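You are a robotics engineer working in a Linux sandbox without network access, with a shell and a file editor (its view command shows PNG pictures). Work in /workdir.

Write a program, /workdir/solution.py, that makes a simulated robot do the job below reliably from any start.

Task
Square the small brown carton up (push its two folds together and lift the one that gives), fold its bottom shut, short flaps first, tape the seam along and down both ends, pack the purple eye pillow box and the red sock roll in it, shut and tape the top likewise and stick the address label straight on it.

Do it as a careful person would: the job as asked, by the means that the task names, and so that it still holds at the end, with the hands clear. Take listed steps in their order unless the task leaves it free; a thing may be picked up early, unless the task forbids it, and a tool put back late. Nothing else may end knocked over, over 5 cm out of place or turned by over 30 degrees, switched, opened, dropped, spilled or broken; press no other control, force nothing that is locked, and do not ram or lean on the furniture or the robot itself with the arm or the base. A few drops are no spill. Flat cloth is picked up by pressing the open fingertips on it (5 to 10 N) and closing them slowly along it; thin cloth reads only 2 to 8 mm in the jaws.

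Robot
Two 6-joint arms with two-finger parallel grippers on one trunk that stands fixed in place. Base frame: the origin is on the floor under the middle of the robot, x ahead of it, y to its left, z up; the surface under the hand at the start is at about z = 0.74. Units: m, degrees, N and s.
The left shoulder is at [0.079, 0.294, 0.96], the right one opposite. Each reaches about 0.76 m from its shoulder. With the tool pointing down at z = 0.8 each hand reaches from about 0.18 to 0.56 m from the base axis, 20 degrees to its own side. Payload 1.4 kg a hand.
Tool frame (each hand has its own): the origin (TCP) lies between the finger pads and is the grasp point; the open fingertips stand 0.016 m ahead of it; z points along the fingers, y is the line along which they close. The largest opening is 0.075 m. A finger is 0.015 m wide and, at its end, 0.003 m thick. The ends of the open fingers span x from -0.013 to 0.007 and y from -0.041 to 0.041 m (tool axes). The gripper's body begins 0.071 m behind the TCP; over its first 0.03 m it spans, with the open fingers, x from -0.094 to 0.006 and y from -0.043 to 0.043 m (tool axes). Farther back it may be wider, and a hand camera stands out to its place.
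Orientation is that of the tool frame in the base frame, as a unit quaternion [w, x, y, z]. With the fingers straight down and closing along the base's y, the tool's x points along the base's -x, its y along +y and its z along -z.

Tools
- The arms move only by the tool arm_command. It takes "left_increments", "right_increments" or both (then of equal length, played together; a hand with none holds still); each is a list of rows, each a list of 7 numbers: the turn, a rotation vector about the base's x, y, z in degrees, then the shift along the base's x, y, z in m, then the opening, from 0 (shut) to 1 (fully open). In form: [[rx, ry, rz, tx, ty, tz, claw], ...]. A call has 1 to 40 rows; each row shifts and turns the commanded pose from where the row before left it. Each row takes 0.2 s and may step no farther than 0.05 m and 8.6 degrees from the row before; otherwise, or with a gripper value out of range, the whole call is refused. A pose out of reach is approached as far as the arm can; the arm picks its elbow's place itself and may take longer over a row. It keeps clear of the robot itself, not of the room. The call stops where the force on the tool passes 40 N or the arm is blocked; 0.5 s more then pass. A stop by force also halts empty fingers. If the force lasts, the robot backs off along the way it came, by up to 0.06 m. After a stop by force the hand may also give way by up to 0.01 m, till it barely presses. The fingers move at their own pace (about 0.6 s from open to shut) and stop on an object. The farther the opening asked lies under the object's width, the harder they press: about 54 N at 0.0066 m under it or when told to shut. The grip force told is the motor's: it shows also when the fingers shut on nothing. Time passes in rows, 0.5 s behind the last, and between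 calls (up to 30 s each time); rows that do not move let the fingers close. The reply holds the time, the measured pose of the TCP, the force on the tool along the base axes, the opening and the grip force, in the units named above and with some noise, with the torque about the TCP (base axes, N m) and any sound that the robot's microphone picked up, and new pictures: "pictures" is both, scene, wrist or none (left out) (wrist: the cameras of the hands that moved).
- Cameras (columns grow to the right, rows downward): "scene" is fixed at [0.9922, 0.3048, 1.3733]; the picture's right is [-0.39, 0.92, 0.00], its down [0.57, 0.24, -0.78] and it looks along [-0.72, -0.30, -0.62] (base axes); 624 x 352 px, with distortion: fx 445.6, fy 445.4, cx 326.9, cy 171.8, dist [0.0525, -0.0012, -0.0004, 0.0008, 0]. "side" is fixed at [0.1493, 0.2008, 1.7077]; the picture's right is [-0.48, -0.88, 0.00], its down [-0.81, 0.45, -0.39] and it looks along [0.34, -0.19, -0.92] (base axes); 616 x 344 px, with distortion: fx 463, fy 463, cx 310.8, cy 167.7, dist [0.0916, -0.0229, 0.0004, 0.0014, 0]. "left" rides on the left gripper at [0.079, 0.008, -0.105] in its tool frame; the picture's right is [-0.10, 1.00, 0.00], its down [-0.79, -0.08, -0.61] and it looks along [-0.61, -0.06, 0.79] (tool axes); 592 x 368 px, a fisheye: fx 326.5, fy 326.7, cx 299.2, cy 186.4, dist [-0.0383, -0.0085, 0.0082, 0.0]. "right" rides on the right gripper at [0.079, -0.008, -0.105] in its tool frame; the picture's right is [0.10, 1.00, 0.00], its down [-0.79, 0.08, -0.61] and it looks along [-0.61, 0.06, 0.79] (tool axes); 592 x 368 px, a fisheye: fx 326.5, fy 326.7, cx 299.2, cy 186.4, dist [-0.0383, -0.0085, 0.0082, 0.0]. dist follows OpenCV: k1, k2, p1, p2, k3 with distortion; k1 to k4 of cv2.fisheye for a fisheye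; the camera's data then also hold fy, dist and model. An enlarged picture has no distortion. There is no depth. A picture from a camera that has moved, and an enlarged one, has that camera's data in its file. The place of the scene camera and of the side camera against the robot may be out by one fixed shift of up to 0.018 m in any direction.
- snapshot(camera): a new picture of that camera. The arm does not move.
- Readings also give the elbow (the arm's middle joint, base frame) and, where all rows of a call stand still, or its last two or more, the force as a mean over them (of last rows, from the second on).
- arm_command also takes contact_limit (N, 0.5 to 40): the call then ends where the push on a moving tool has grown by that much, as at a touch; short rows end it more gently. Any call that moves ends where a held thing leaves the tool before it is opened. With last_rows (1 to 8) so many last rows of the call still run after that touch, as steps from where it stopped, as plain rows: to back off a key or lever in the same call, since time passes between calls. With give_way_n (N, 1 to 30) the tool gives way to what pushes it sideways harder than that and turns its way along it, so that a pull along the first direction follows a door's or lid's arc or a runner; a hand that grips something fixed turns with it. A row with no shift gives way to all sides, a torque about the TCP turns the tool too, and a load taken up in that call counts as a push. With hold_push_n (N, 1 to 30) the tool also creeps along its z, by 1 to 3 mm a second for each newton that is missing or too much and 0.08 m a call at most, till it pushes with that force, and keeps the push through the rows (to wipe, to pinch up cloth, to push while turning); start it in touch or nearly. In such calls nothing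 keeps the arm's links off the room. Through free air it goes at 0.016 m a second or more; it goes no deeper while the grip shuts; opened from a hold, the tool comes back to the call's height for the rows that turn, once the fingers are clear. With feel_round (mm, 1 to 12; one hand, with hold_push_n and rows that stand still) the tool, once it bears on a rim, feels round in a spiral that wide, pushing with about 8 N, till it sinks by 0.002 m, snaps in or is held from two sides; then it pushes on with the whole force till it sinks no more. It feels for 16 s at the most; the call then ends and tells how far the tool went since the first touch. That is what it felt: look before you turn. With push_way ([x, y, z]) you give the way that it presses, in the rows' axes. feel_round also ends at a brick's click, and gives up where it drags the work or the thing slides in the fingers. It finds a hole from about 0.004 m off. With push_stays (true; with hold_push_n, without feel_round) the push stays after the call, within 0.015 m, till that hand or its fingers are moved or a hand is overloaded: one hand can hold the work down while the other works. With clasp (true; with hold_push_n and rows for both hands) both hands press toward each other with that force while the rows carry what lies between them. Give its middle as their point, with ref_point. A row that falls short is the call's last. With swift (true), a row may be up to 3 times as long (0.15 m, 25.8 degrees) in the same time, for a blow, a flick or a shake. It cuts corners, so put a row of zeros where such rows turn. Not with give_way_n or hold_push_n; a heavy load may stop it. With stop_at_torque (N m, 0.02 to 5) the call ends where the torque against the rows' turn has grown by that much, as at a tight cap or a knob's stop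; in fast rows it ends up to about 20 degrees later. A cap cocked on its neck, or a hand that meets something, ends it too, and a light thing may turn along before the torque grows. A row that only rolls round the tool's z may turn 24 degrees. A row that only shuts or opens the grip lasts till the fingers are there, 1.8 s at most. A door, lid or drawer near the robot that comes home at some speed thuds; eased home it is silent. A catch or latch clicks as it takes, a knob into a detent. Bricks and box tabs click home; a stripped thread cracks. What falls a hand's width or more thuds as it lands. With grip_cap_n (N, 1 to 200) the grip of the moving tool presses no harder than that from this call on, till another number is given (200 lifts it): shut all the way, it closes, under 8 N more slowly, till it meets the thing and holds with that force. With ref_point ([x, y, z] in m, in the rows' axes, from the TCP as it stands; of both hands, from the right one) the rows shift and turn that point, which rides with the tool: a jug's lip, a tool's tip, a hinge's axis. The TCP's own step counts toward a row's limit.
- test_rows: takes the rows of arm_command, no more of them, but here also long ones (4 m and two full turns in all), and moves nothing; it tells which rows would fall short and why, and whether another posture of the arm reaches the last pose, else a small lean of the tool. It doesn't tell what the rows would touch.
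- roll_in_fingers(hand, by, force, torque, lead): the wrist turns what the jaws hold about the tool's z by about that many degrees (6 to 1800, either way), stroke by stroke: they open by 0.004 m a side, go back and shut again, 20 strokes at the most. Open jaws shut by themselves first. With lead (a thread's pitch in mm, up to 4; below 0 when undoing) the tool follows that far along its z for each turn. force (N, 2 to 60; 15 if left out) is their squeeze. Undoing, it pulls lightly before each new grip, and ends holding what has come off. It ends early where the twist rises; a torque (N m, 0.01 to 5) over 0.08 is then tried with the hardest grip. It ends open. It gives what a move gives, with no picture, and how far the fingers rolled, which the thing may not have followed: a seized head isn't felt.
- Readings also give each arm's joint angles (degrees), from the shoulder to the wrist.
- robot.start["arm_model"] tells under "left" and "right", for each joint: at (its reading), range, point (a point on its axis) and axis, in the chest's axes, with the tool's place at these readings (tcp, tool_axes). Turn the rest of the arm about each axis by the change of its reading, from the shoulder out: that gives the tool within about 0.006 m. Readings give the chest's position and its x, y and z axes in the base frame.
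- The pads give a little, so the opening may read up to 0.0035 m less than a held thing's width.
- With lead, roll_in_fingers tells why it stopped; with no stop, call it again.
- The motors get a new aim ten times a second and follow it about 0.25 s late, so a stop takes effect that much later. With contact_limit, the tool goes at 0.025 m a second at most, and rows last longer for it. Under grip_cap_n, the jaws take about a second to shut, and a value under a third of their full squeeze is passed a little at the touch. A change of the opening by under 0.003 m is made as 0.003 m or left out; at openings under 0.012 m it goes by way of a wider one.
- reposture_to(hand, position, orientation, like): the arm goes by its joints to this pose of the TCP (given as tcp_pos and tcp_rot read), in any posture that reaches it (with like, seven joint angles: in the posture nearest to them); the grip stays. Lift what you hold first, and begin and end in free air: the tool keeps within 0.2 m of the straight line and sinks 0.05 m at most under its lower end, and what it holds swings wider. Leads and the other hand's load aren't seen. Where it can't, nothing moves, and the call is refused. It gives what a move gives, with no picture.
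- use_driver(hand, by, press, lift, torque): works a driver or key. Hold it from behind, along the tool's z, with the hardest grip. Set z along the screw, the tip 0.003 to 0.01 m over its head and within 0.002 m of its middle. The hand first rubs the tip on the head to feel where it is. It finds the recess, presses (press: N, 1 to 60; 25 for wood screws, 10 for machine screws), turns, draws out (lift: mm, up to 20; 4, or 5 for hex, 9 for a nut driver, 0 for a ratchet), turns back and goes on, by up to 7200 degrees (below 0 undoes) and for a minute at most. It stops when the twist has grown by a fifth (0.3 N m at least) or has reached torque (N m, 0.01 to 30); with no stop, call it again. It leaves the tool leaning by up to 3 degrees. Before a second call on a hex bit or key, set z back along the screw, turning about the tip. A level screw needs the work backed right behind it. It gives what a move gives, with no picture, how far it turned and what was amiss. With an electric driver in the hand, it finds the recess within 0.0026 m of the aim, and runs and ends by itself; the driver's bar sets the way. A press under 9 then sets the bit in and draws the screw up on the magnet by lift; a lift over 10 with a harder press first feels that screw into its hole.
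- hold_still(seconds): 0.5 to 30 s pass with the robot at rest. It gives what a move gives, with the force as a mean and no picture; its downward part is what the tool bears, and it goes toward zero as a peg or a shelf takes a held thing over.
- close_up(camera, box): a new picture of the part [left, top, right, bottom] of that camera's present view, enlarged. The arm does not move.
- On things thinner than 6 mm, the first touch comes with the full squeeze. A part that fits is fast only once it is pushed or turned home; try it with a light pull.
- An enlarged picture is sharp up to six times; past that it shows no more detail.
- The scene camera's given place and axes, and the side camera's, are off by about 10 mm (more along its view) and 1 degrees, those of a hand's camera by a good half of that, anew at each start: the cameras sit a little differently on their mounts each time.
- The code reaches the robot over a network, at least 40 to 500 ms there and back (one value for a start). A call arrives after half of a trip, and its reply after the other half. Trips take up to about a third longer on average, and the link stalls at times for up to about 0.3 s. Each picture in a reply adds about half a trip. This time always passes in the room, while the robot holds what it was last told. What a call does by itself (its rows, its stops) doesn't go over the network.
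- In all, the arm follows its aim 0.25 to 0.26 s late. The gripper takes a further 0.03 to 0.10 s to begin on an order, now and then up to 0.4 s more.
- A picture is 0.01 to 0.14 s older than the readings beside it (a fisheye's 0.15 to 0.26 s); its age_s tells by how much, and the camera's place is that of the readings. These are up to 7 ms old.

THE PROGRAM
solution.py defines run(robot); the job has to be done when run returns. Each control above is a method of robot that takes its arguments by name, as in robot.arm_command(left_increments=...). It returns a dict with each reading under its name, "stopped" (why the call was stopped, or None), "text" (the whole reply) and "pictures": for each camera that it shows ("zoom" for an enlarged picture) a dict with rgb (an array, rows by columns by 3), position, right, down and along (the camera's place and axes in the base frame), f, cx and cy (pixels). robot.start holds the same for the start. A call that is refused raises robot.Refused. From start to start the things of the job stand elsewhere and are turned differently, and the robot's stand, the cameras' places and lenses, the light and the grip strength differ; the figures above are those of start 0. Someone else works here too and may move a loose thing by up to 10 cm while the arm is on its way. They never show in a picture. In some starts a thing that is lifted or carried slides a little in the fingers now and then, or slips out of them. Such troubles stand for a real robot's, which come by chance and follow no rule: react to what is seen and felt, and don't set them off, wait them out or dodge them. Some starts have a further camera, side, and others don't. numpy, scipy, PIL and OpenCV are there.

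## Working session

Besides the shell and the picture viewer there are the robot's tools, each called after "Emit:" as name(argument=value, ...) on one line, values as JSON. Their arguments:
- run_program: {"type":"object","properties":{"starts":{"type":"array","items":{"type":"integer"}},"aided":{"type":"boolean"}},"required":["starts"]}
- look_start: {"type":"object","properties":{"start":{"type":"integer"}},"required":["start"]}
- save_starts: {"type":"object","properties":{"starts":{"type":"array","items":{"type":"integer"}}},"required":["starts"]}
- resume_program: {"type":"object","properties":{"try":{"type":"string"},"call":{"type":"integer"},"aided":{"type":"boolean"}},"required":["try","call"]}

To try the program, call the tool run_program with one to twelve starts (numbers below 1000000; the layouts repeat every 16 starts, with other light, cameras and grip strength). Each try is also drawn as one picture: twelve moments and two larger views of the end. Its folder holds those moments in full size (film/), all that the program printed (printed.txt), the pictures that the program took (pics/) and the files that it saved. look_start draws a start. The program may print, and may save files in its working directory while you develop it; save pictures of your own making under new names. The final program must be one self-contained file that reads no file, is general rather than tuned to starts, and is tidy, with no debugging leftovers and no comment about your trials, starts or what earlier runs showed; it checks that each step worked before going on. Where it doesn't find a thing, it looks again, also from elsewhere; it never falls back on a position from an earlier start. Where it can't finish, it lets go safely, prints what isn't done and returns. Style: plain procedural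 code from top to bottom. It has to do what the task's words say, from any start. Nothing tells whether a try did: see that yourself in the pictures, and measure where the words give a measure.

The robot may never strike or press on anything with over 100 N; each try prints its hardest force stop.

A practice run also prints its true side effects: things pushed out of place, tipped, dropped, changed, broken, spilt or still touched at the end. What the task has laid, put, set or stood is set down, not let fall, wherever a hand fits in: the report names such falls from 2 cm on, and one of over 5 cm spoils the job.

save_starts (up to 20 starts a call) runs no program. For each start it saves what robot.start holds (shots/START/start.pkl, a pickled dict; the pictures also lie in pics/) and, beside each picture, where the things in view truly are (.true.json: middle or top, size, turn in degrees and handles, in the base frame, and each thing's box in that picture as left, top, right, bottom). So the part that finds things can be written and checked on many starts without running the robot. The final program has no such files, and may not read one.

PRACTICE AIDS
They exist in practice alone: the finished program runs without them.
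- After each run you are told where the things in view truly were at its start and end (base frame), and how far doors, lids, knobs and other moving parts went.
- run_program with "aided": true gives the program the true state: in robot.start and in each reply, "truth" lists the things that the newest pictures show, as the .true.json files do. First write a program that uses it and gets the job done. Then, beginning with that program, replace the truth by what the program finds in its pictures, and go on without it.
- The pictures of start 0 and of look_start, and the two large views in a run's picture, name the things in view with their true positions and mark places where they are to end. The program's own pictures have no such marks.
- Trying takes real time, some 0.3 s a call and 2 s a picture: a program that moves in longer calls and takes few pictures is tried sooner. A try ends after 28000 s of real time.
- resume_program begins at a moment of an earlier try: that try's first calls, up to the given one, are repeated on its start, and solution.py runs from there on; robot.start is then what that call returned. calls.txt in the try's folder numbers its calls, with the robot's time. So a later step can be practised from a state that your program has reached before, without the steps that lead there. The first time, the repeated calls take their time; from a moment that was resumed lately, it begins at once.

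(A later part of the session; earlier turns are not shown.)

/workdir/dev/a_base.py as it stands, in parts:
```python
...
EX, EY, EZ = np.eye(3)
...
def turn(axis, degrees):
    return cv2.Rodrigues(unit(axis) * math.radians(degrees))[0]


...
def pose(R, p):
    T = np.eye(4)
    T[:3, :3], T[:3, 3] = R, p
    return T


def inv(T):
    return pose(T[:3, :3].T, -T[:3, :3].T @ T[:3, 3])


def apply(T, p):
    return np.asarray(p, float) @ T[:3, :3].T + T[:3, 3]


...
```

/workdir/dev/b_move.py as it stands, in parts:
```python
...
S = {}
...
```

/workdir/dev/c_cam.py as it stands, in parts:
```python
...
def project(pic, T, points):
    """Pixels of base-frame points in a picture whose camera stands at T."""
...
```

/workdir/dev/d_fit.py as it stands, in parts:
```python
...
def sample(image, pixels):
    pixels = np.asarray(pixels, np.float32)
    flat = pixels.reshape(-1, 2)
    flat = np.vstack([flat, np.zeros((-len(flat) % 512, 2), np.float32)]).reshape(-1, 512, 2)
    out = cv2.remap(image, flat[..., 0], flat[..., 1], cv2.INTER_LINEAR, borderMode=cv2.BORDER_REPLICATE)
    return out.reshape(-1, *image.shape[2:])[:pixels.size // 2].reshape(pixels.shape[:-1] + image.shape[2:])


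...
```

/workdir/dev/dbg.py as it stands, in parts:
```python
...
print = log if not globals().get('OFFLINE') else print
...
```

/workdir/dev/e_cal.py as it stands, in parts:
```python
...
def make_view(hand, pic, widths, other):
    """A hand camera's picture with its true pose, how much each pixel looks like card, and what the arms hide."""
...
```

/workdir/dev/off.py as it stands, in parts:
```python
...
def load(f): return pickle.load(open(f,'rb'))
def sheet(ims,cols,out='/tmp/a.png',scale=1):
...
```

```bash
cd /workdir && cat dev/h_pack.py dev/h_tape.py dev/h_label.py
```

```text
# ---------------------------------------------------------------- packing

SIZES = dict(box=vec(0.125, 0.052, 0.036), sock=vec(0.116, 0.052, 0.04))


def seam():
    """The frame of the upper seam: x along it towards the robot's left, z up, origin in its middle."""
    T = S["carton"]["T"]
    along = unit(T[:3, 0] * (1, 1, 0)) * np.sign(T[1, 0])
    return pose(np.column_stack([along, np.cross(EZ, along), EZ]), middle() + EZ * (HEIGHT + BOARD) / 2)


def skin(parts):
    """Points on the edges of convex parts."""
    t = np.linspace(0, 1, 6)[:, None, None]
    pairs = [np.array(list(itertools.combinations(p, 2))) for p in parts]
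    return np.unique(np.vstack([(p[:, 0] * t + p[:, 1] * (1 - t)).reshape(-1, 3) for p in pairs]).round(3), axis=0)


def room_inside(points):
    """How far points, in the seam's frame, keep from the walls and the upright flaps."""
    inside = np.minimum(LENGTH / 2 - np.abs(points[:, 0]), WIDTH / 2 - np.abs(points[:, 1]))
    return np.maximum(inside, points[:, 2] - FLAP).min()


def plan_pack(hand, name, side):
    """The grip on a thing, in its frame, and the hand's poses from its place in the carton up and out."""
    A, F, size = S["items"][name], seam(), SIZES[name]
    shell = skin(gripper_parts(size[1] + 0.01))
    options = []
    for end, tilt, offset, lean in itertools.product((1, -1), range(-30, 31, 5), np.arange(-0.04, 0.041, 0.008), (10, 15)):
        K = at_tip(turn(EY, tilt) @ aim(-EZ, EX), (offset, 0, -0.002), vec(0, 0, 0.016))
        rise = size[2] / 2 + size[1] / 2 * math.sin(math.radians(lean)) - HEIGHT + BOARD
        B = pose(turn(EX, side * lean) @ turn(EZ, 90 - 90 * end), (-0.034, side * 0.032, rise))
        free = room_inside(apply(B @ K, shell))
        if free > 0:
            grips = [(min(joints(hand, shifted(G @ K, z * EZ))[1] for z in (0, 0.05)), G) for G in (A, turn_about(A, 180))]
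            margin, G = max(grips, key=lambda g: g[0])
            rating = min(free / 0.012, (min(margin, joints(hand, F @ B @ K)[1]) - 4) / 10)
            options.append((rating - abs(offset) * 4 - lean / 100, G, K, B))
    best = (0, None, None, None)
    for rating, G, K, B in sorted(options, key=lambda o: -o[0])[:6]:
        points, way = np.vstack([apply(K, shell), skin([box_corners((np.eye(4), size / 2))])]), [B]
        for _ in range(8):
            steps = []
            for d in itertools.product((0, -1, 1), repeat=4):
                T = pose(rot(np.radians((3 * d[0], 3 * d[1], 0))) @ way[-1][:3, :3], way[-1][:3, 3] + (0.007 * d[2], 0.005 * d[3], 0.024))
                fit = min(room_inside(apply(T, points)) / 0.012, (joints(hand, F @ T @ K)[1] - 4) / 10, 1.3)
                steps.append((fit - 0.02 * np.abs(d).sum(), T))
            fit, T = max(steps, key=lambda s: s[0])
            rating, way = min(rating, fit), way + [T]
        if ease(hand, [G @ K, shifted(G @ K, 0.05 * EZ)], ("table", "arm", name)) > 0:
            best = max(best, (rating, G, K, [F @ T @ K for T in way]), key=lambda b: b[0])
    return best


def pack(hand, name, side):
    """Lays a thing lengthwise in the carton, to one side and towards its far end."""
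    rating, G, K, way = plan_pack(hand, name, side)
    print("pack", name, rating, K[:3, 2:].T, [(apply(inv(seam()), T[:3, 3]) * 1000).round().tolist() for T in way])
    travel(OTHER[hand], rest_pose(OTHER[hand]))
    travel(hand, shifted(G @ K, 0.05 * EZ), 1.0, exact=True)
    move({hand: G @ K}, step=0.01)
    settle({hand: G @ K})
    move({}, {hand: 0.0}, wait=6, grip_cap_n=12)
    say("grip", hand)
    width = S["reply"][hand + "_grip_width"]
    S["things"].pop(name)
    S["load"][hand] = np.array([np.r_[apply(inv(K), (x, 0, 0)), 0.03] for x in (-0.042, -0.014, 0.014, 0.042)])
    move({hand: shifted(G @ K, 0.05 * EZ)})
    say("up", hand)
    travel(hand, way[-1], exact=True)
    zoom(name + "0", "scene", seam()[:3, 3] + 0.08 * EZ, 0.16)
    for T in way[-2::-1]:
        mend([hand], 0.7)
        move({hand: T}, step=0.01)
        say("", hand)
    tell("in"); print(truth(name if name != "sock" else "sock roll"))
    zoom(name + "1", "scene", seam()[:3, 3] + 0.08 * EZ, 0.16)
    move({}, {hand: (width + 0.008) / 0.075}, wait=3, grip_cap_n=200)
    S["load"][hand] = None
    move({hand: way[1:]}, step=0.012)
    tell("out"); print(truth(name if name != "sock" else "sock roll"))
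    travel(hand, rest_pose(hand))
    zoom(name + "2", "side", seam()[:3, 3], 0.16)


# ---------------------------------------------------------------- taping
# The gun's frame has x from the handle to the roller and z up as it lies on its side.

ROLLER = vec(0.141, -0.0495, 0)
GUN_BALLS = np.array([(0.0355 + 0.03 * math.cos(a), 0.009 + 0.03 * math.sin(a), 0, 0.033) for a in np.arange(6) * math.pi / 3]
                     + [(0.1, -0.025, 0, 0.03), (0.141, -0.0495, 0.012, 0.016), (0.141, -0.0495, -0.012, 0.016)]
                     + [(x, -0.0165, 0, 0.02) for x in np.arange(-0.14, -0.02, 0.025)])


def gun_grip(side, lean, along=-0.045):
    """The tool's pose in the gun's frame, with the camera towards the roller (side 1) or away from it."""
    return pose(aim(turn(EY, -lean) @ -EZ, side * EX), (along, -0.0165, -0.007))


def gun_load(H):
    return np.c_[apply(inv(H), GUN_BALLS[:, :3]), GUN_BALLS[:, 3]]


def gun_at(F, along, up, tilt, bank=0):
    """The gun's pose with its roller's middle at this place by the seam and its handle tilted forward."""
    R = turn(EY, tilt) @ turn(EX, bank) @ np.column_stack([-EZ, -EX, EY])
    return F @ at_tip(R, (along, 0, up), ROLLER)


def strokes(far, near):
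    """The roller's places, the gun's tilts and the pushes (forward, down): to the first part of the top, and from there on."""
    first = [(-0.145, -0.045, far, 0, 0), (-0.128, -0.045, far, 0, 0), (-0.128, -0.045, far, 4, 0)]
    first += [(-0.128, z, far, 7, 0) for z in (-0.045, -0.033, -0.021, -0.01)]
    first += [(-0.128, -0.003, far + 5, 2, 0), (-0.122, 0.014, far / 2 - 5, 0, 0), (-0.1, 0.016, -10, 0, 0)]
    first += [(-0.1, 0.011, -10, 0, down) for down in (0, 4, 8)] + [(s, 0.01, -10, 0, 8) for s in (-0.088, -0.076, -0.064, -0.052)]
    rest = [(s, 0.008, tilt, 0, 8) for s, tilt in zip(np.arange(-0.04, 0.105, 0.018), (-10, -10, -5, 0, 5, 10, 18, 26, 34))]
    rest += [(0.1, 0.008, 45, 0, 4), (0.104, 0.014, near - 12, 0, 0), (0.13, 0.012, near - 4, 0, 0), (0.132, -0.008, near, 0, 0),
             (0.13, -0.022, near, 0, 0), (0.125, -0.022, near, 0, 0)]
    rest += [(0.124, z, near, -4, 0) for z in (-0.022, -0.034, -0.046, -0.058, -0.068)]
    return first, rest


def plan_tape(F, H):
    """How well the seam at F can be taped; the gun's tilts at both walls; the left hand's poses across the seam and beside it."""
    load, claws = S["load"]["right"], dict(S["claw"])
    S["load"]["right"], S["claw"]["right"] = gun_load(H), 0.3

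    def stroke(stages):
        poses = [gun_at(F, *stage[:3]) @ H for stage in stages]
        return ease("right", poses, ("carton", "gun", "arm")), np.vstack([arm_balls("right", joints("right", T)[0]) for T in poses])

    def best_press(options, balls):
        rated = sorted(((ease("left", [T], ("carton", "arm")) - cost, T) for T, cost in options), key=lambda o: -o[0])
        best = (-2, None)
        for rating, T in rated:
            if rating > best[0]:
                best = max(best, (min(rating, apart(arm_balls("left", joints("left", T)[0]), balls) / 0.03), T), key=lambda b: b[0])
        return best

    first = {far: stroke(strokes(far, 0)[0][::4]) for far in (-50, -42, -34, -26)}
    far = max(first, key=lambda f: min(first[f][0], 0.6) - f / 200)
    S["claw"]["left"] = 0.6
    across = best_press([(F @ at_tip(turn(EY, lean) @ aim(-EZ, roll * EX), (along, 0, 0)), abs(along - 0.05) * 5 + abs(lean - 20) / 200)
                         for along in (0.05, 0.065) for lean in range(10, 51, 8) for roll in (1, -1)], first[far][1])
    S["claw"]["left"] = 0.0
    options = [(F @ at_tip(turn(EZ, way) @ turn(EX, lean) @ turn(EZ, roll) @ aim(-EZ, EX), (along, -0.058, 0.002)), lean / 200 + abs(along) * 2)
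               for along in (-0.04, 0, 0.04) for way in (0, 25, 50) for lean in (35, 50) for roll in range(0, 360, 30)]
    best = (-3, None, None)
    for near in (64, 58, 52):
        rating, balls = stroke(strokes(0, near)[1][::3] + [(0.124, -0.068, tilt) for tilt in (near, 34)])
        beside = best_press(options, balls)
        best = max(best, (min(rating, beside[0]) + near / 200 - 0.32, near, beside[1]), key=lambda b: b[0])
    S["load"]["right"], S["claw"] = load, claws
    S["why"] = np.round([first[far][0], across[0], rating, beside[0]], 2)
    return min(first[far][0], across[0], best[0]), far, best[1], across[1], best[2]


def note_gun(G):
    S["items"]["gun"] = G
    S["things"]["gun"] = [(G @ pose(np.eye(3), c), vec(*half)) for c, half in (
        ((0.0355, 0.009, 0), (0.05, 0.05, 0.029)), ((-0.09, -0.0165, 0), (0.063, 0.014, 0.016)), ((0.12, -0.04, 0), (0.033, 0.022, 0.027)))]


def take_gun(H):
    """Picks the gun up with this grip; returns how it then lies in the hand."""
    G = S["items"]["gun"]
    travel("right", backed(G @ H, 0.07), 0.8, exact=True)
    move({"right": G @ H}, step=0.012)
    settle({"right": G @ H})
    move({}, {"right": 0.0}, wait=4)
    say("gun", "right")
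    S["things"].pop("gun")
    S["load"]["right"], S["weight"]["right"] = gun_load(H), (apply(inv(H), (0.025, 0, -0.005)), 4.5 * EZ)
    move({"right": shifted(G @ H, 0.06 * EZ)}, step=0.012)
    return H


def put_gun(G, H):
    travel("right", shifted(G @ H, 0.05 * EZ), exact=True)
    move({"right": shifted(G @ H, 0.003 * EZ)}, step=0.01)
    S["load"]["right"], S["weight"]["right"] = None, (TIP, np.zeros(3))
    move({"right": G @ H}, wait=1)
    move({}, {"right": 0.8}, wait=3)
    move({"right": backed(G @ H, 0.08)})
    note_gun(G)


def hold_flaps(T):
    """Catches both long flaps with the left hand's open fingers and presses them shut."""
    def way(rise, claw):
        return shifted(T, rise * EZ), claw
    travel("left", *way(0.075, 1.0), exact=True)
    follow({"left": way}, ((0.04, 1.0), (0.03, 0.9), (0.02, 0.8), (0.01, 0.7), (0.005, 0.65), (0, 0.6), (-0.003, 0.6), (-0.003, 0.6)))
    S["carton"]["flaps"][4 * upper_end():][:4] = 90
    note_carton()


def tape_seam():
    H, F = gun_grip(1, 15), seam()
    rating, far, near, across, beside = plan_tape(F, H)
    print("tape", rating, far, near, S["why"])
    travel("right", rest_pose("right"))
    hold_flaps(across)
    H = take_gun(H)

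    def roll(along, up, tilt, forward=0, down=0):
        mend(["right"], 0.8)
        push("right", F[:3, :3] @ (forward, 0, -down), apply(inv(H), ROLLER))
        move({"right": gun_at(F, along, up, tilt) @ H}, step=0.006)
        trace_gun(F, H, (along, up, tilt))

    first, rest = strokes(far, near)
    travel("right", gun_at(F, -0.16, -0.02, far) @ H, exact=True)
    push("left", -8 * EZ)
    move({"left": S["goal"]["left"]})
    for stage in first:
        roll(*stage)
    push("left")
    move({"left": S["goal"]["left"]})
    relax(["left"])
    move({"left": shifted(S["goal"]["left"], 0.04 * EZ - 0.02 * F[:3, 1])})
    travel("left", shifted(beside, 0.025 * EZ), 0.0, exact=True)
    move({"left": beside}, step=0.008)
    for force in (6, 12):
        mend(["left"], 0.8)
        push("left", -force * EZ)
        move({"left": beside})
    for stage in rest:
        if stage[2] == 45:
            push("left", -15 * EZ + 2 * F[:3, 0])
            move({"left": beside})
        roll(*stage)
    for tilt in range(near - 6, 27, -6):
        roll(0.124, -0.068, tilt, -4)
        if "snap" in S["reply"]["text"]:
            break
    roll(0.142, -0.068, tilt)
    relax(["right"])
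    move({"right": gun_at(F, 0.16, 0.03, 30) @ H}, step=0.015)
    push("left")
    move({"left": beside})
    relax(["left"])
    move({"left": shifted(beside, 0.04 * EZ - 0.02 * F[:3, 1])})
    put_gun(S["park"], H)


# ---------------------------------------------------------------- the label
# The label's frame has x from its free end to its far end and z up.

def label_grip(L, pitch, roll, along, up):
    return L @ at_tip(aim(turn(EY, pitch) @ EX, roll * EY), (along, 0, up), vec(0, 0, 0.016))


def lay_label(roll):
    """Lays the held label on a long flap, far end first, and presses it on with the other hand."""
    F, best = seam(), (-0.5, None, None, None)
    S["claw"].update(left=0.0, right=0.0)
    load, S["load"]["left"] = S["load"]["left"], None
    for side, pitch in itertools.product((1, -1), (24, 30, 36)):
        D = F @ pose(turn(EZ, 180), (0, side * 0.036, 0))
        way = [label_grip(D, pitch, roll, 0.057 - 0.098 * math.cos(a), 0.098 * math.sin(a)) for a in np.radians((pitch + 14, 28, 20, 13, 7))]
        way = [shifted(way[0], 0.03 * EZ)] + way
        left = arm_balls("left", joints("left", way[-1])[0])
        for lean, toward, spin in itertools.product((15, 30), range(-150, 1, 30), range(0, 360, 45)):
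            R = D[:3, :3] @ turn(EZ, toward) @ turn(EY, lean) @ turn(EZ, spin) @ aim(-EZ, EX)
            poses = [at_tip(R, apply(D, (x, 0, 0))) for x in (0.045, 0)]
            rating = min(ease("left", way[::5], ("carton", "arm")), ease("right", poses, ("carton", "arm")))
            if rating > best[0]:
                rating = min(rating, apart(left, arm_balls("right", joints("right", poses[1])[0])) / 0.02, 0.8) - pitch / 200 - lean / 300
                best = max(best, (rating, D, way, R), key=lambda b: b[0])
    rating, D, way, R = best
    print("label", rating, D[:3, 3], R[:, 2])

    def press(x, y, force, rise=0.0):
        push("right", -force * EZ)
        move({"right": at_tip(R, apply(D, (x, y, rise)), vec(0, 0, 0.016))}, step=0.012)
        lab((x, y, force), D)

    S["load"]["left"] = load
    travel("left", way[0], exact=True)
    S["load"]["left"] = None
    for T in way[1:]:
        mend(["left"], 0.8)
        move({"left": T}, step=0.008)
        lab("lay", D)
    zoom(0, "scene", D[:3, 3], 0.1)
    travel("right", at_tip(R, apply(D, (0.04, 0, 0.03))), 0.0, exact=True)
    for stage in ((0.04, 0, 0), (0.04, 0, 6), (0.04, 0, 0, 0.008), (0.005, 0, 0, 0.008), (0.005, 0, 0), (0.005, 0, 8)):
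        press(*stage)
    zoom(1, "scene", D[:3, 3], 0.1)
    move({"left": shifted(way[-1], 0.004 * EZ)}, {"left": 0.15}, wait=2)
    lab("open", D)
    zoom(2, "scene", D[:3, 3], 0.1)
    move({"left": shifted(way[-1], 0.006 * EZ - 0.04 * D[:3, 0])}, step=0.005)
    lab("back", D)
    zoom(3, "scene", D[:3, 3], 0.1)
    travel("left", rest_pose("left"))
    for x in (-0.02, -0.045):
        press(x, 0, 6)
    press(-0.045, 0, 0, 0.03)
    zoom(4, "scene", D[:3, 3], 0.1)
```

```bash
cd /workdir && cat dev/dbg.py dev/off.py dev/x43.py; ls runs/072_start17 | head -30
```

```text
# ---- development helpers
import pickle, time
from PIL import Image
np.set_printoptions(precision=4, suppress=True, linewidth=200)
def shot(name, cam, box=None):
    r = S['robot'].snapshot(camera=cam) if box is None else S['robot'].close_up(camera=cam, box=[int(b) for b in box])
    p = dict(list(r['pictures'].values())[0])
    Image.fromarray(p['rgb']).save(f'z_{name}.png')
    S['truth'] = r.get('truth')
    pickle.dump(dict(pic=p, reply={k: v for k, v in S['reply'].items() if k != 'pictures'}, truth=r.get('truth')), open(f'z_{name}.pkl', 'wb'))
    return p
def cam0(cam):
    if 'cams' not in S: S['cams'] = {}
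    if cam not in S['cams']:
        S['cams'][cam] = S['robot'].start.get('pictures', {}).get(cam) or S['robot'].snapshot(camera=cam)['pictures'][cam]
    return S['cams'][cam]
def zoom(name, cam, centre, half):
    p = cam0(cam); T = camera_pose(p)
    c = project(p, T, np.array(centre, float)); h = half * p['f'] / np.linalg.norm(np.array(centre) - T[:3, 3])
    H, W = p['rgb'].shape[:2]
    return shot(name, cam, [max(0, c[0] - h), max(0, c[1] - h), min(W, c[0] + h), min(H, c[1] + h)])
def truth(name):
    for t in S.get('truth') or []:
        if t['name'].endswith(name): return t
def angles():
    out = []
    for t in S.get('truth') or []:
        n = t['name'].replace('small brown carton', 'C')
        if 'now' in t: out.append(''.join(w[0] for w in n.split()[1:]) + '=%.0f' % t['now'])
        elif n == 'C': out.insert(0, 'C %s yaw %s tilt %s' % (t['centre'], t['yaw'], t['tilt']))
    return ' '.join(out[:1] + sorted(out[1:]))
def say(tag, *hands):
    r = S['reply']
    for h in hands:
        M, G = tool(h), S['goal'][h]
        print(tag, h[0], 't', r['time'], 'p', M[:3, 3], 'err', ((M[:3, 3] - G[:3, 3]) * 1000).round(1), round(gap(M, G)[1], 1), 'F', r[h + '_wrist_force'], 'w', r[h + '_grip_width'], 'm %.0f' % joints(h, M)[1], (r['stopped'] or '')[:90])
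def log(*a):
    with open('log.txt', 'a') as f: f.write(' '.join(str(x) for x in a) + '\n')
print = log if not globals().get('OFFLINE') else print

def true_place():
    S['truth'] = S['robot'].start['truth']
    b = truth('back wall'); c = truth('back top flap')['centre']; a = truth('left wall')['centre']
    d = np.array(a) - b['centre']; yaw = math.degrees(math.atan2(d[1], d[0])) - 90
    m = np.array(b['centre']) + unit(d * (1, 1, 0)) * 0.075
    return vec(m[0], m[1], yaw)
def save_state(name='state'):
    pickle.dump({k: v for k, v in S.items() if k not in ('robot', 'views', 'cams')} | {'reply': {k: v for k, v in S['reply'].items() if k != 'pictures'}}, open(name + '.pkl', 'wb'))
    print('STATE', name, 'time', S['reply']['time'])
def load_state(robot, path):
    S.clear(); S.update(pickle.load(open('/workdir/runs/' + path + '.pkl', 'rb'))); S['robot'] = Spy(robot)
    if 'left_tcp_pos' in robot.start: S['reply'] = robot.start
    S.setdefault('push', {h: (TIP, np.zeros(3)) for h in SIGN}); S.setdefault('weight', {h: (TIP, np.zeros(3)) for h in SIGN})
    if 'drag' not in S:
        S['drag'] = {}; S['lead'] = {}; S['told'] = {}; take_stock(SIGN)
def draw_fit(v, slabs, C=None, inner=True, name=None):
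    C = v['C'] if C is None else C
    im = v['pic']['rgb'].copy(); hid = v['hidden'] > 0; im[hid] = im[hid] // 4 * 3 + np.uint8([0, 0, 50])
    e = find_edges(v, C, slabs, 3, inner)
    if e:
        for f, n, o, w in zip(e['found'], e['normal'], e['offset'], e['weight']):
            u = f - n * o; cv2.circle(im, (int(round(u[0])), int(round(u[1]))), 1, (0, 255, 0) if w > 0 and abs(o) < 1.8 else (255, 0, 0), -1)
    if name: Image.fromarray(im).save(f'z_{name}.png')
    return im
def keep_view(name, hand):
    v = look(hand); Image.fromarray(v['pic']['rgb']).save(f'z_{name}.png')
    pickle.dump(dict(pic=dict(v['pic']), C=v['C'], T=v['T'], q=v['q'], hand=hand), open(f'z_{name}.pkl', 'wb')); return v
def keep_zoom(name, hand, centre, half, aspect=0.65):
    p = cam0(hand); C = tool(hand) @ mount(hand, S['errors'][hand]); c = project(p, C, np.array(centre, float)); h = half * p['f'] / np.linalg.norm(centre - C[:3, 3])
    box = [int(x) for x in (max(0, c[0] - h), max(0, c[1] - h * aspect), min(591, c[0] + h), min(367, c[1] + h * aspect))]
    z = dict(list(S['robot'].close_up(camera=hand, box=box)['pictures'].values())[0]); Image.fromarray(z['rgb']).save(f'z_{name}.png')
    N = tool(hand) ; told = read_pose(S['reply'], hand) @ mount(hand, np.zeros(18))
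    pickle.dump(dict(pic=z, C=C @ inv(told) @ camera_pose(z), T=N, hand=hand), open(f'z_{name}.pkl', 'wb'))
ROLLER_=vec(0.141,-0.0495,0)
NAMES=['front','left','back','right']
def true_carton(tr=None, quiet=True):
    """(T, skew, flaps) from the truth of the scene and side cameras."""
    if tr is None:
        tr = []
        for cam in ('scene', 'side'):
            try: tr += S['robot'].snapshot(camera=cam).get('truth') or []
            except Exception: pass
        S['truth'] = list({t['name']: t for t in tr}.values())
    d = {t['name'].replace('small brown carton ', ''): t for t in tr}
    old = S.get('carton') or dict(T=np.eye(4), skew=90, flaps=np.zeros(8))
    skew = d['left wall']['now'] if 'left wall' in d else 180 - d['back wall']['now'] if 'back wall' in d else old['skew']
    flaps = np.array(old['flaps'], float); A, B = [], []
    names = [f'{n} {e} flap' for e in ('bottom', 'top') for n in NAMES]
    for k, n in enumerate(names):
        if n in d: flaps[k] = d[n]['now']
    sl = carton_slabs(np.eye(4), skew, flaps)
    for k, n in enumerate(names):
        if n in d:
            T, h = sl[4 + k]; A += [apply(T, (0, 0, -h[2])), T[:3, 3]]; B += [d[n]['pivot'], d[n]['centre']]
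    for k, n in ((0, 'small brown carton'), (1, 'left wall'), (2, 'back wall'), (3, 'right wall')):
        if n in d: A.append(sl[k][0][:3, 3]); B.append(d[n]['centre'])
    A, B = np.array(A), np.array(B); u, _, v = np.linalg.svd((B - B.mean(0)).T @ (A - A.mean(0)))
    R = u @ np.diag([1, 1, np.linalg.det(u @ v)]) @ v; T = pose(R, B.mean(0) - R @ A.mean(0))
    if not quiet: print('fit', np.abs(apply(T, A) - B).max().round(4), len(A))
    return dict(T=T, skew=skew, flaps=flaps)
def tell(tag):
    c = true_carton(); T = c['T']
    print(tag, 't', S['reply']['time'], 'at', T[:3, 3].round(3), 'x', T[:3, 0].round(2), 'z', T[:3, 2].round(2), 'skew', round(c['skew'], 1), c['flaps'].round(0)); return c
def true_things():
    for t in S['truth']:
        for key, name in (('tape gun', 'gun'), ('sock roll', 'sock'), ('pillow box', 'box'), ('feeder', 'feeder')):
            if t['name'].endswith(key):
                S['things'][name] = [(pose(turn(EZ, t['yaw']), t['centre']), np.array(t['size']) / 2)]
        if t['name'].endswith('address label') and t['centre'][2] < 0.82:
            S['things']['label'] = [(pose(turn(EZ, t['yaw']), t['centre']), vec(0.038, 0.057, 0.002))]
        if t['name'].endswith('leaflet'):
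            S['things']['leaflet'] = [(pose(turn(EZ, t['yaw'] + 90) @ turn(EY, 20), vec(*t['centre']) + (-0.035, 0, 0)), vec(0.012, 0.21, 0.145))]
class Spy:
    def __init__(s, robot): s.r = robot; s.start = robot.start; s.Refused = getattr(robot, 'Refused', None); s.n = 0
    def __getattr__(s, k):
        f = getattr(s.r, k)
        def g(**a):
            out = f(**a); s.n += 1
            odd = [l for l in out['text'].split('\n') if l.strip() and not l.startswith(('time:', 'left_', 'right_', 'chest ', 'left joints', 'right joints', 'stops so far'))]
            if odd and k not in ('snapshot', 'close_up'): print('  !', s.n, out.get('time'), ' | '.join(odd)[:300])
            return out
        return g
def rel(tag):
    c=tell(tag); T=c['T']
    for h in SIGN:
        M=inv(T)@tool(h); w=S['reply'][h+'_grip_width']/2
        print('    ',h[0],(apply(M,[(0.007,-w,0.015),(0.007,w,0.015)])*1000).round(0).astype(int).tolist(),'err',((tool(h)[:3,3]-S['goal'][h][:3,3])*1000).round(0),round(gap(tool(h),S['goal'][h])[1],1),'F',S['reply'][h+'_wrist_force'])
def see_carton():
    note_carton(**tell('see')); true_things()
def rel2(tag):
    c=true_carton(); T=c['T']; s=f"{tag} z {T[2,3]:.3f} pitch {math.degrees(math.asin(-T[2,2])):.0f} yaw {math.degrees(math.asin(-T[0,0])):.0f} roll {math.degrees(math.asin(T[2,0])):.0f} sk {c['skew']:.0f}"
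    for h in SIGN:
        M=inv(T)@tool(h); w=S['reply'][h+'_grip_width']/2
        s+=f" {h[0]} {(apply(M,[(0.007,-w,0.015),(0.007,w,0.015)])*1000).round(0).astype(int).ravel()} ln{math.degrees(math.acos(abs(M[0,2]))):.0f} e{((tool(h)[:3,3]-S['goal'][h][:3,3])*1000).round(0).astype(int)} F{np.round(S['reply'][h+'_wrist_force']).astype(int)}"
    print(s); return T
def dev_leaflet(): S['things']['leaflet']=[(pose(turn(EY,20),(S['mat'][0]+0.245,S['mat'][1],0.87)),vec(0.012,0.3,0.145))]; S['things'].pop('clutter',None)
def trace(stage, aims):
    if S.get('quiet'): return
    c_=true_carton(); print(np.round(stage,3),c_['T'][:3,3].round(3),round(c_['skew']),c_['flaps'].round(0),[(S['lead'][h].round(0).astype(int).tolist(),((tool(h)[:3,3]-aims[h][0][:3,3])*1000).round(0).astype(int).tolist()) for h in aims])
    if S.get('film'): zoom(S['film'],'scene',c_['T'][:3,3]+(0,0,0.08),0.14); S['film']+=1
def trace_gun(F,H,st):
    if S.get('quiet'): return
    G=inv(F)@tool('right')@inv(H); r=apply(G,ROLLER); T=S['carton']['T']; c=true_carton(); t=truth('tape gun'); A=F[:3,:3]
    print(np.round(st,3),'roller',(r*1000).round(0),'g',round(math.degrees(math.atan2(-G[0,0],-G[2,0]))),'F',(np.array(S['reply']['right_wrist_force'])@A).round(0),'C',((c['T'][:3,3]-T[:3,3])@A*1000).round(0),c['flaps'][4*upper_end():][:4].round(0),'slip',t and ((apply(inv(F),t['centre'])-G[:3,3])*1000).round(0))
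def true_gun():
    true_carton(); t=truth('tape gun') or dict(yaw=60,centre=(0.479,-0.463,0.769)); note_gun(pose(turn(EZ,t['yaw']),t['centre']))
def peek(h,target,eye,name=None):
    best=[]
    for roll in range(0,360,20):
        z=unit(target-eye); C=pose(turn(z,roll)@aim(z,EZ+0.01*EX)@turn(EX,-14),eye); T=C@inv(mount(h,S['errors'][h])); q,m=joints(h,T)
        if m>5: best.append((min(m/20,clearance(h,q)/0.03),roll,T))
    b=max(best); travel(h,b[2],1.0); shot(name or h,h)
def lab(tag,D):
    c=true_carton(); t=truth('address label')
    print(tag,t and ((apply(inv(D),t['centre'])*1000).round(),round((t['yaw']+90-math.degrees(math.atan2(D[1,0],D[0,0]))+180)%360-180,1),t['tilt'],t['foot_top_z']),[(apply(inv(D),apply(tool(h),(0,0,0.016)))*1000).round().tolist() for h in SIGN],'C',((c['T']-S['carton']['T'])[:3,3]*1000).round())
def dump_views(name, views, **more):
    pickle.dump(dict(views=[dict(hand=v['hand'],pic=dict(v['pic']),widths=v['widths'],other=v['other']) for v in views],state={k: v for k, v in S.items() if k not in ('robot','views','cams','reply')},**more),open(f'v_{name}.pkl','wb'))
class Seen(Spy):
    def __getattr__(s,k):
        f=Spy.__getattr__(s,k)
        def g(**a):
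            out=f(**a)
            for t in out.get('truth') or []: S.setdefault('known',{})[t['name']]=t
            return out
        return g
import glob,pickle,sys,os,json
OFFLINE=True
for _f in sorted(glob.glob('/workdir/dev/[a-h]_*.py'))+['/workdir/dev/dbg.py']: exec(compile(open(_f).read(),_f,'exec'))
def load(f): return pickle.load(open(f,'rb'))
def sheet(ims,cols,out='/tmp/a.png',scale=1):
    ims=[cv2.resize(i,None,fx=scale,fy=scale) if scale!=1 else i for i in ims]
    h=max(i.shape[0] for i in ims); w=max(i.shape[1] for i in ims)
    M=np.zeros((h*((len(ims)+cols-1)//cols),w*cols,3),np.uint8)
    for k,i in enumerate(ims):
        if i.ndim==2: i=np.dstack([i]*3)
        M[(k//cols)*h:(k//cols)*h+i.shape[0],(k%cols)*w:(k%cols)*w+i.shape[1]]=i
    cv2.imwrite(out,M[...,::-1])
def run(robot):
    begin(Seen(robot)); t=time.time()
    place=calibrate(); S['truth']=list(S['known'].values())
    b = truth('back wall'); a = truth('left wall')['centre']; d = np.array(a) - b['centre']; m = np.array(b['centre']) + unit(d * (1, 1, 0)) * 0.075
    true=vec(m[0], m[1], math.degrees(math.atan2(d[1], d[0])) - 90)
    print('place',place,'off',place-true,'mat',S['mat'],[sum(bool(v['against']) for v in S['views'] if v['hand']==h) for h in SIGN],round(time.time()-t))
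    cal=S['views']; save_state('cal'); views=[]
    for hand,s in SIGN.items():
        views.append(watch(hand,vec(S['mat'][0]+0.0,S['mat'][1]+s*0.36,TABLE),0.4,60))
        views.append(watch(hand,vec(S['mat'][0]+0.06,S['mat'][1]+s*0.38,TABLE),0.38,55,s*25))
    for hand,name in (('left','pillow box'),('left','address label'),('right','sock roll'),('right','tape gun')):
        S['truth']=list(S['known'].values()); views.append(watch(hand,vec(*truth(name)['centre']),0.26 if name!='tape gun' else 0.32,62))
    dump_views('survey',views,place=place,true=true); dump_views('cal',cal[:2])
    print('end',S['reply']['time'],round(time.time()-t))
cal.pkl
calls.txt
film
film.png
log.txt
pics
printed.txt
solution.py
v_cal.pkl
v_survey.pkl
```

```bash
cd /workdir/dev && cat > t39.py <<'E'
from off import *
def survey(n):
    d=load(f'/workdir/runs/072_start{n}/v_survey.pkl'); S.clear(); S.update(d['state'])
    d['views']=[make_view(v['hand'],v['pic'],v['widths'],v['other']) for v in d['views']]
    return d
if __name__=='__main__':
    ims=[]
    for n in sys.argv[1:]:
        d=survey(n); ims+=[v['pic']['rgb'] for v in d['views']]
    sheet(ims,4,scale=0.75)
    for k,t in S['known'].items():
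        if 'carton' not in k: print(k,t)
E
python3 t39.py 17 18
```

```text
purple eye pillow box {'name': 'purple eye pillow box', 'centre': [0.356, 0.341, 0.758], 'size': [0.052, 0.125, 0.036], 'yaw': 92.0, 'tilt': 0, 'foot_top_z': [0.74, 0.776]}
red sock roll {'name': 'red sock roll', 'centre': [0.371, -0.178, 0.76], 'size': [0.052, 0.116, 0.04], 'yaw': -87.0, 'tilt': 0, 'foot_top_z': [0.74, 0.78]}
address label {'name': 'address label', 'centre': [0.5, 0.439, 0.815], 'size': [0.076, 0.114, 0.0], 'yaw': -105.0, 'tilt': 0, 'foot_top_z': [0.814, 0.816]}
label feeder {'name': 'label feeder', 'centre': [0.525, 0.432, 0.777], 'size': [0.12, 0.118, 0.075], 'yaw': -105.0, 'tilt': 0, 'foot_top_z': [0.74, 0.815]}
red tape gun {'name': 'red tape gun', 'centre': [0.567, -0.306, 0.769], 'size': [0.307, 0.125, 0.058], 'yaw': 6.0, 'tilt': 0, 'foot_top_z': [0.74, 0.798], 'handles': [[0.476, -0.333, 0.769]]}
```

View /tmp/a.png

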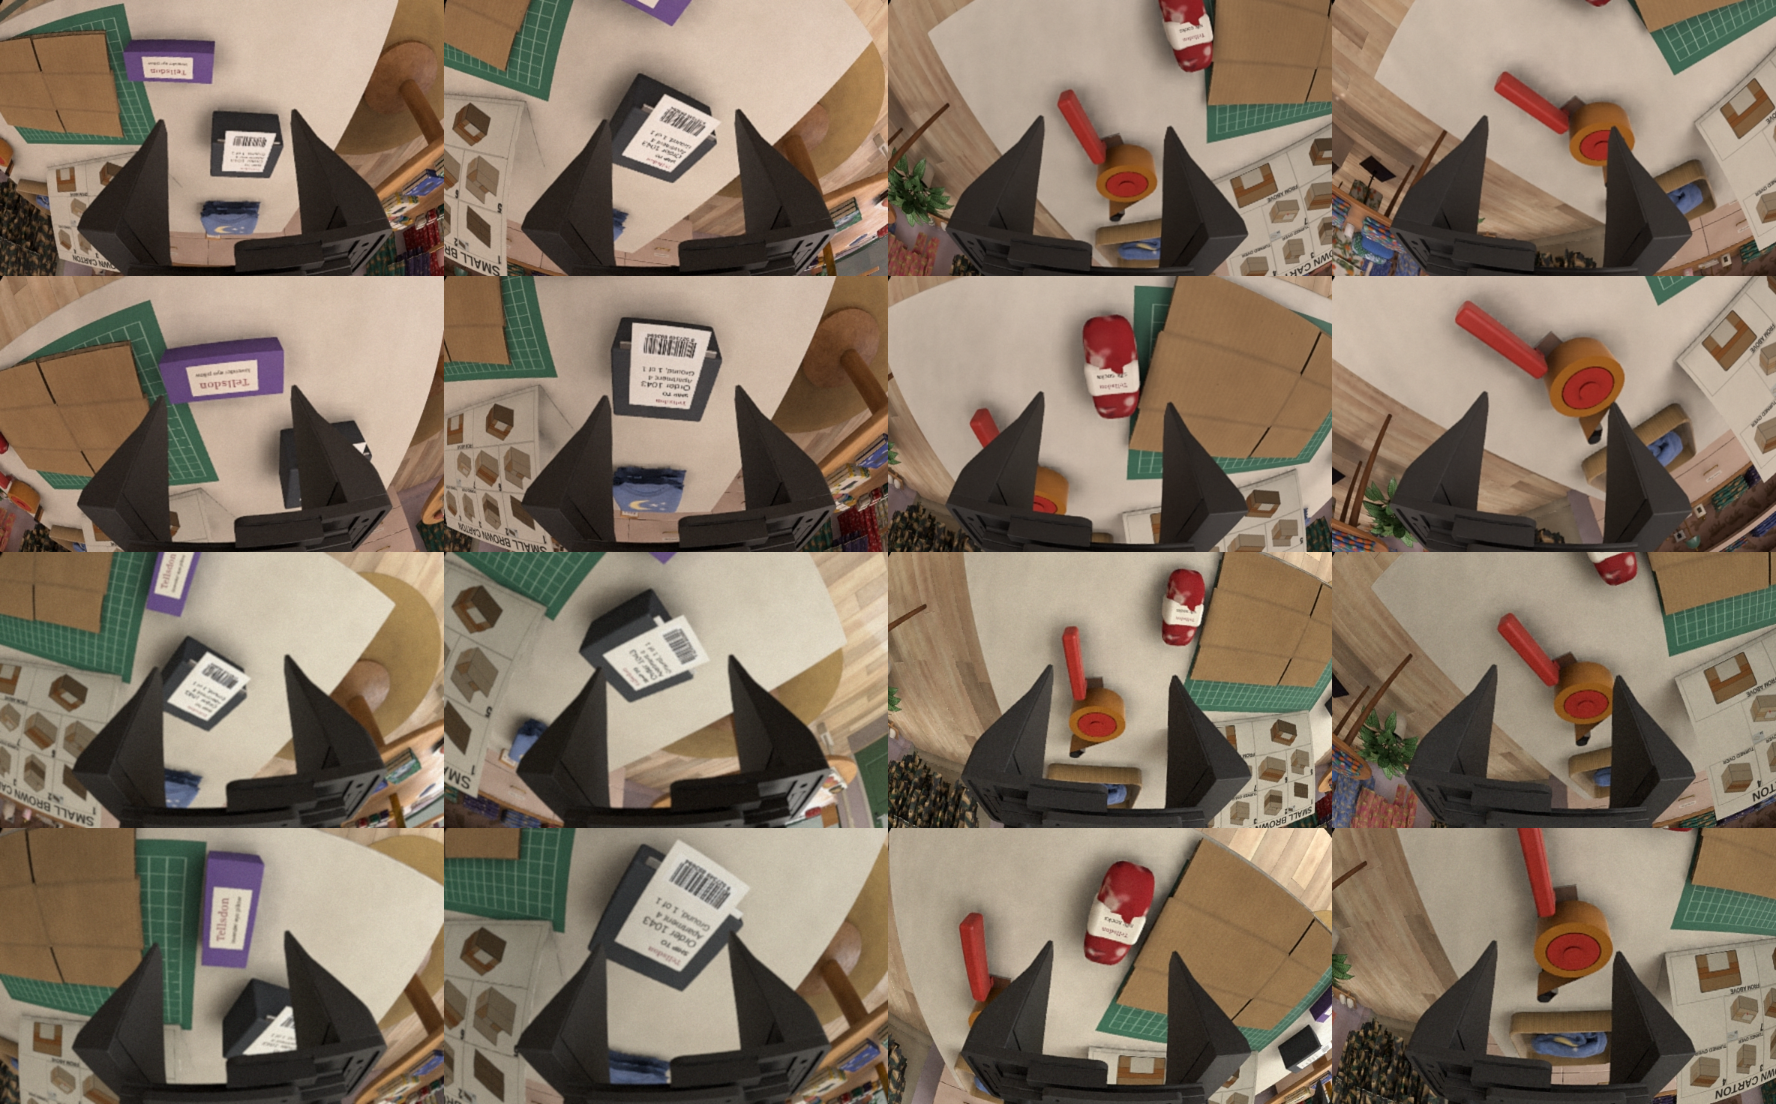

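```bash
cd /workdir/dev && cat > t40.py <<'E'
from t39 import *
def known(name):
    for k,t in S['known'].items():
        if k.endswith(name): return t
def gauge(d):
    a,b=d['place'],d['true']
    return pose(turn(EZ,a[2]),(a[0],a[1],0))@inv(pose(turn(EZ,b[2]),(b[0],b[1],0)))
def tpose(d,name):
    t=known(name); return gauge(d)@pose(turn(EZ,t['yaw']),t['centre'])
if __name__=='__main__':
  for n in (17,18,19,21,24,25,26):
    d=survey(n); V=d['views']; out=[]
    def col(v,T,pts):
        at=project(v['pic'],v['C'],apply(T,pts)); 
        return np.r_[np.median(sample(v['tint'],at),0)-S['brown'][v['hand']],np.median(sample(v['pic']['rgb'],at).max(1))].round(2).tolist()
    print(n,{h:b.round(2) for h,b in S['brown'].items()})
    print(' box',col(V[4],tpose(d,'pillow box'),[(x,y,0.018) for x in(-.01,0,.01) for y in (-.052,.052)]),'sock',col(V[6],tpose(d,'sock roll'),[(x,y,0.018) for x in(-.01,0,.01) for y in (-.04,.04)]),
      'handle',col(V[7],tpose(d,'tape gun'),[(x,-.0165,0.014) for x in(-.1,-.08,-.06)]),'roll',col(V[7],tpose(d,'tape gun'),[(.0355+.046*math.cos(a),.009+.046*math.sin(a),0.025) for a in range(6)]))
    print(' label',col(V[5],tpose(d,'address label'),[(x,y,0) for x in(-.03,.03) for y in (-.03,0,.03)]),'feeder',col(V[5],tpose(d,'address label'),[(x,y,0) for x in(-.05,.05) for y in (0,.03)]),'table',col(V[7],tpose(d,'tape gun'),[(x,y,-.029) for x in(-.1,-.05) for y in (-.07,.06)]), 'feeder in label',(inv(tpose(d,'address label'))@tpose(d,'feeder'))[:3,3])
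E
python3 t40.py
```

```text
17 {'left': array([ 0.3 , -0.38], dtype=float32), 'right': array([ 0.26, -0.35], dtype=float32)}
 box [0.0, 0.83, 123.5] sock [0.88, 0.36, 139.0] handle [0.86, 0.21, 155.0] roll [0.24, -0.61, 152.0]
 label [-0.22, 0.32, 220.0] feeder [-0.25, 0.38, 63.5] table [-0.17, 0.26, 188.5] feeder in label [ 0.0002  0.0261 -0.038 ]
18 {'left': array([ 0.24, -0.38], dtype=float32), 'right': array([ 0.22, -0.38], dtype=float32)}
 box [-0.01, 0.82, 129.5] sock [0.82, 0.35, 145.0] handle [0.95, 0.17, 140.0] roll [0.25, -0.63, 138.5]
 label [-0.21, 0.31, 200.5] feeder [-0.25, 0.39, 60.5] table [-0.14, 0.25, 168.5] feeder in label [ 0.0003  0.026  -0.038 ]
19 {'left': array([ 0.23, -0.35], dtype=float32), 'right': array([ 0.28, -0.4 ], dtype=float32)}
 box [-0.01, 0.82, 141.0] sock [0.89, 0.36, 119.5] handle [0.88, 0.18, 131.0] roll [0.24, -0.64, 130.5]
 label [-0.21, 0.31, 205.0] feeder [-0.24, 0.38, 64.0] table [-0.17, 0.25, 149.5] feeder in label [-0.0002  0.026  -0.038 ]
21 {'left': array([ 0.27, -0.33], dtype=float32), 'right': array([ 0.27, -0.32], dtype=float32)}
 box [-0.02, 0.81, 143.0] sock [0.82, 0.37, 159.5] handle [0.91, 0.16, 153.0] roll [0.24, -0.58, 148.5]
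 label [-0.22, 0.31, 233.0] feeder [-0.27, 0.39, 75.5] table [-0.15, 0.24, 175.0] feeder in label [-0.0004  0.0265 -0.038 ]
24 {'left': array([ 0.27, -0.43], dtype=float32), 'right': array([ 0.25, -0.4 ], dtype=float32)}
 box [0.01, 0.82, 142.0] sock [0.82, 0.38, 158.0] handle [0.77, 0.23, 183.0] roll [0.23, -0.61, 176.5]
 label [-0.26, 0.37, 254.5] feeder [-0.24, 0.39, 88.0] table [-0.16, 0.27, 210.0] feeder in label [-0.0005  0.0267 -0.038 ]
25 {'left': array([ 0.15, -0.29], dtype=float32), 'right': array([ 0.17, -0.29], dtype=float32)}
 box [-0.01, 0.81, 131.5] sock [0.8, 0.37, 127.0] handle [0.75, 0.24, 152.0] roll [0.23, -0.5, 147.0]
 label [-0.21, 0.3, 216.5] feeder [-0.27, 0.4, 75.5] table [-0.16, 0.25, 176.0] feeder in label [ 0.     0.026 -0.038]
26 {'left': array([ 0.25, -0.36], dtype=float32), 'right': array([ 0.3 , -0.39], dtype=float32)}
 box [0.0, 0.81, 157.5] sock [0.8, 0.37, 180.5] handle [0.64, 0.28, 211.0] roll [0.24, -0.58, 199.0]
 label [-0.23, 0.34, 250.5] feeder [-0.24, 0.39, 82.5] table [-0.14, 0.26, 233.5] feeder in label [ 0.0008  0.026  -0.038 ]
```

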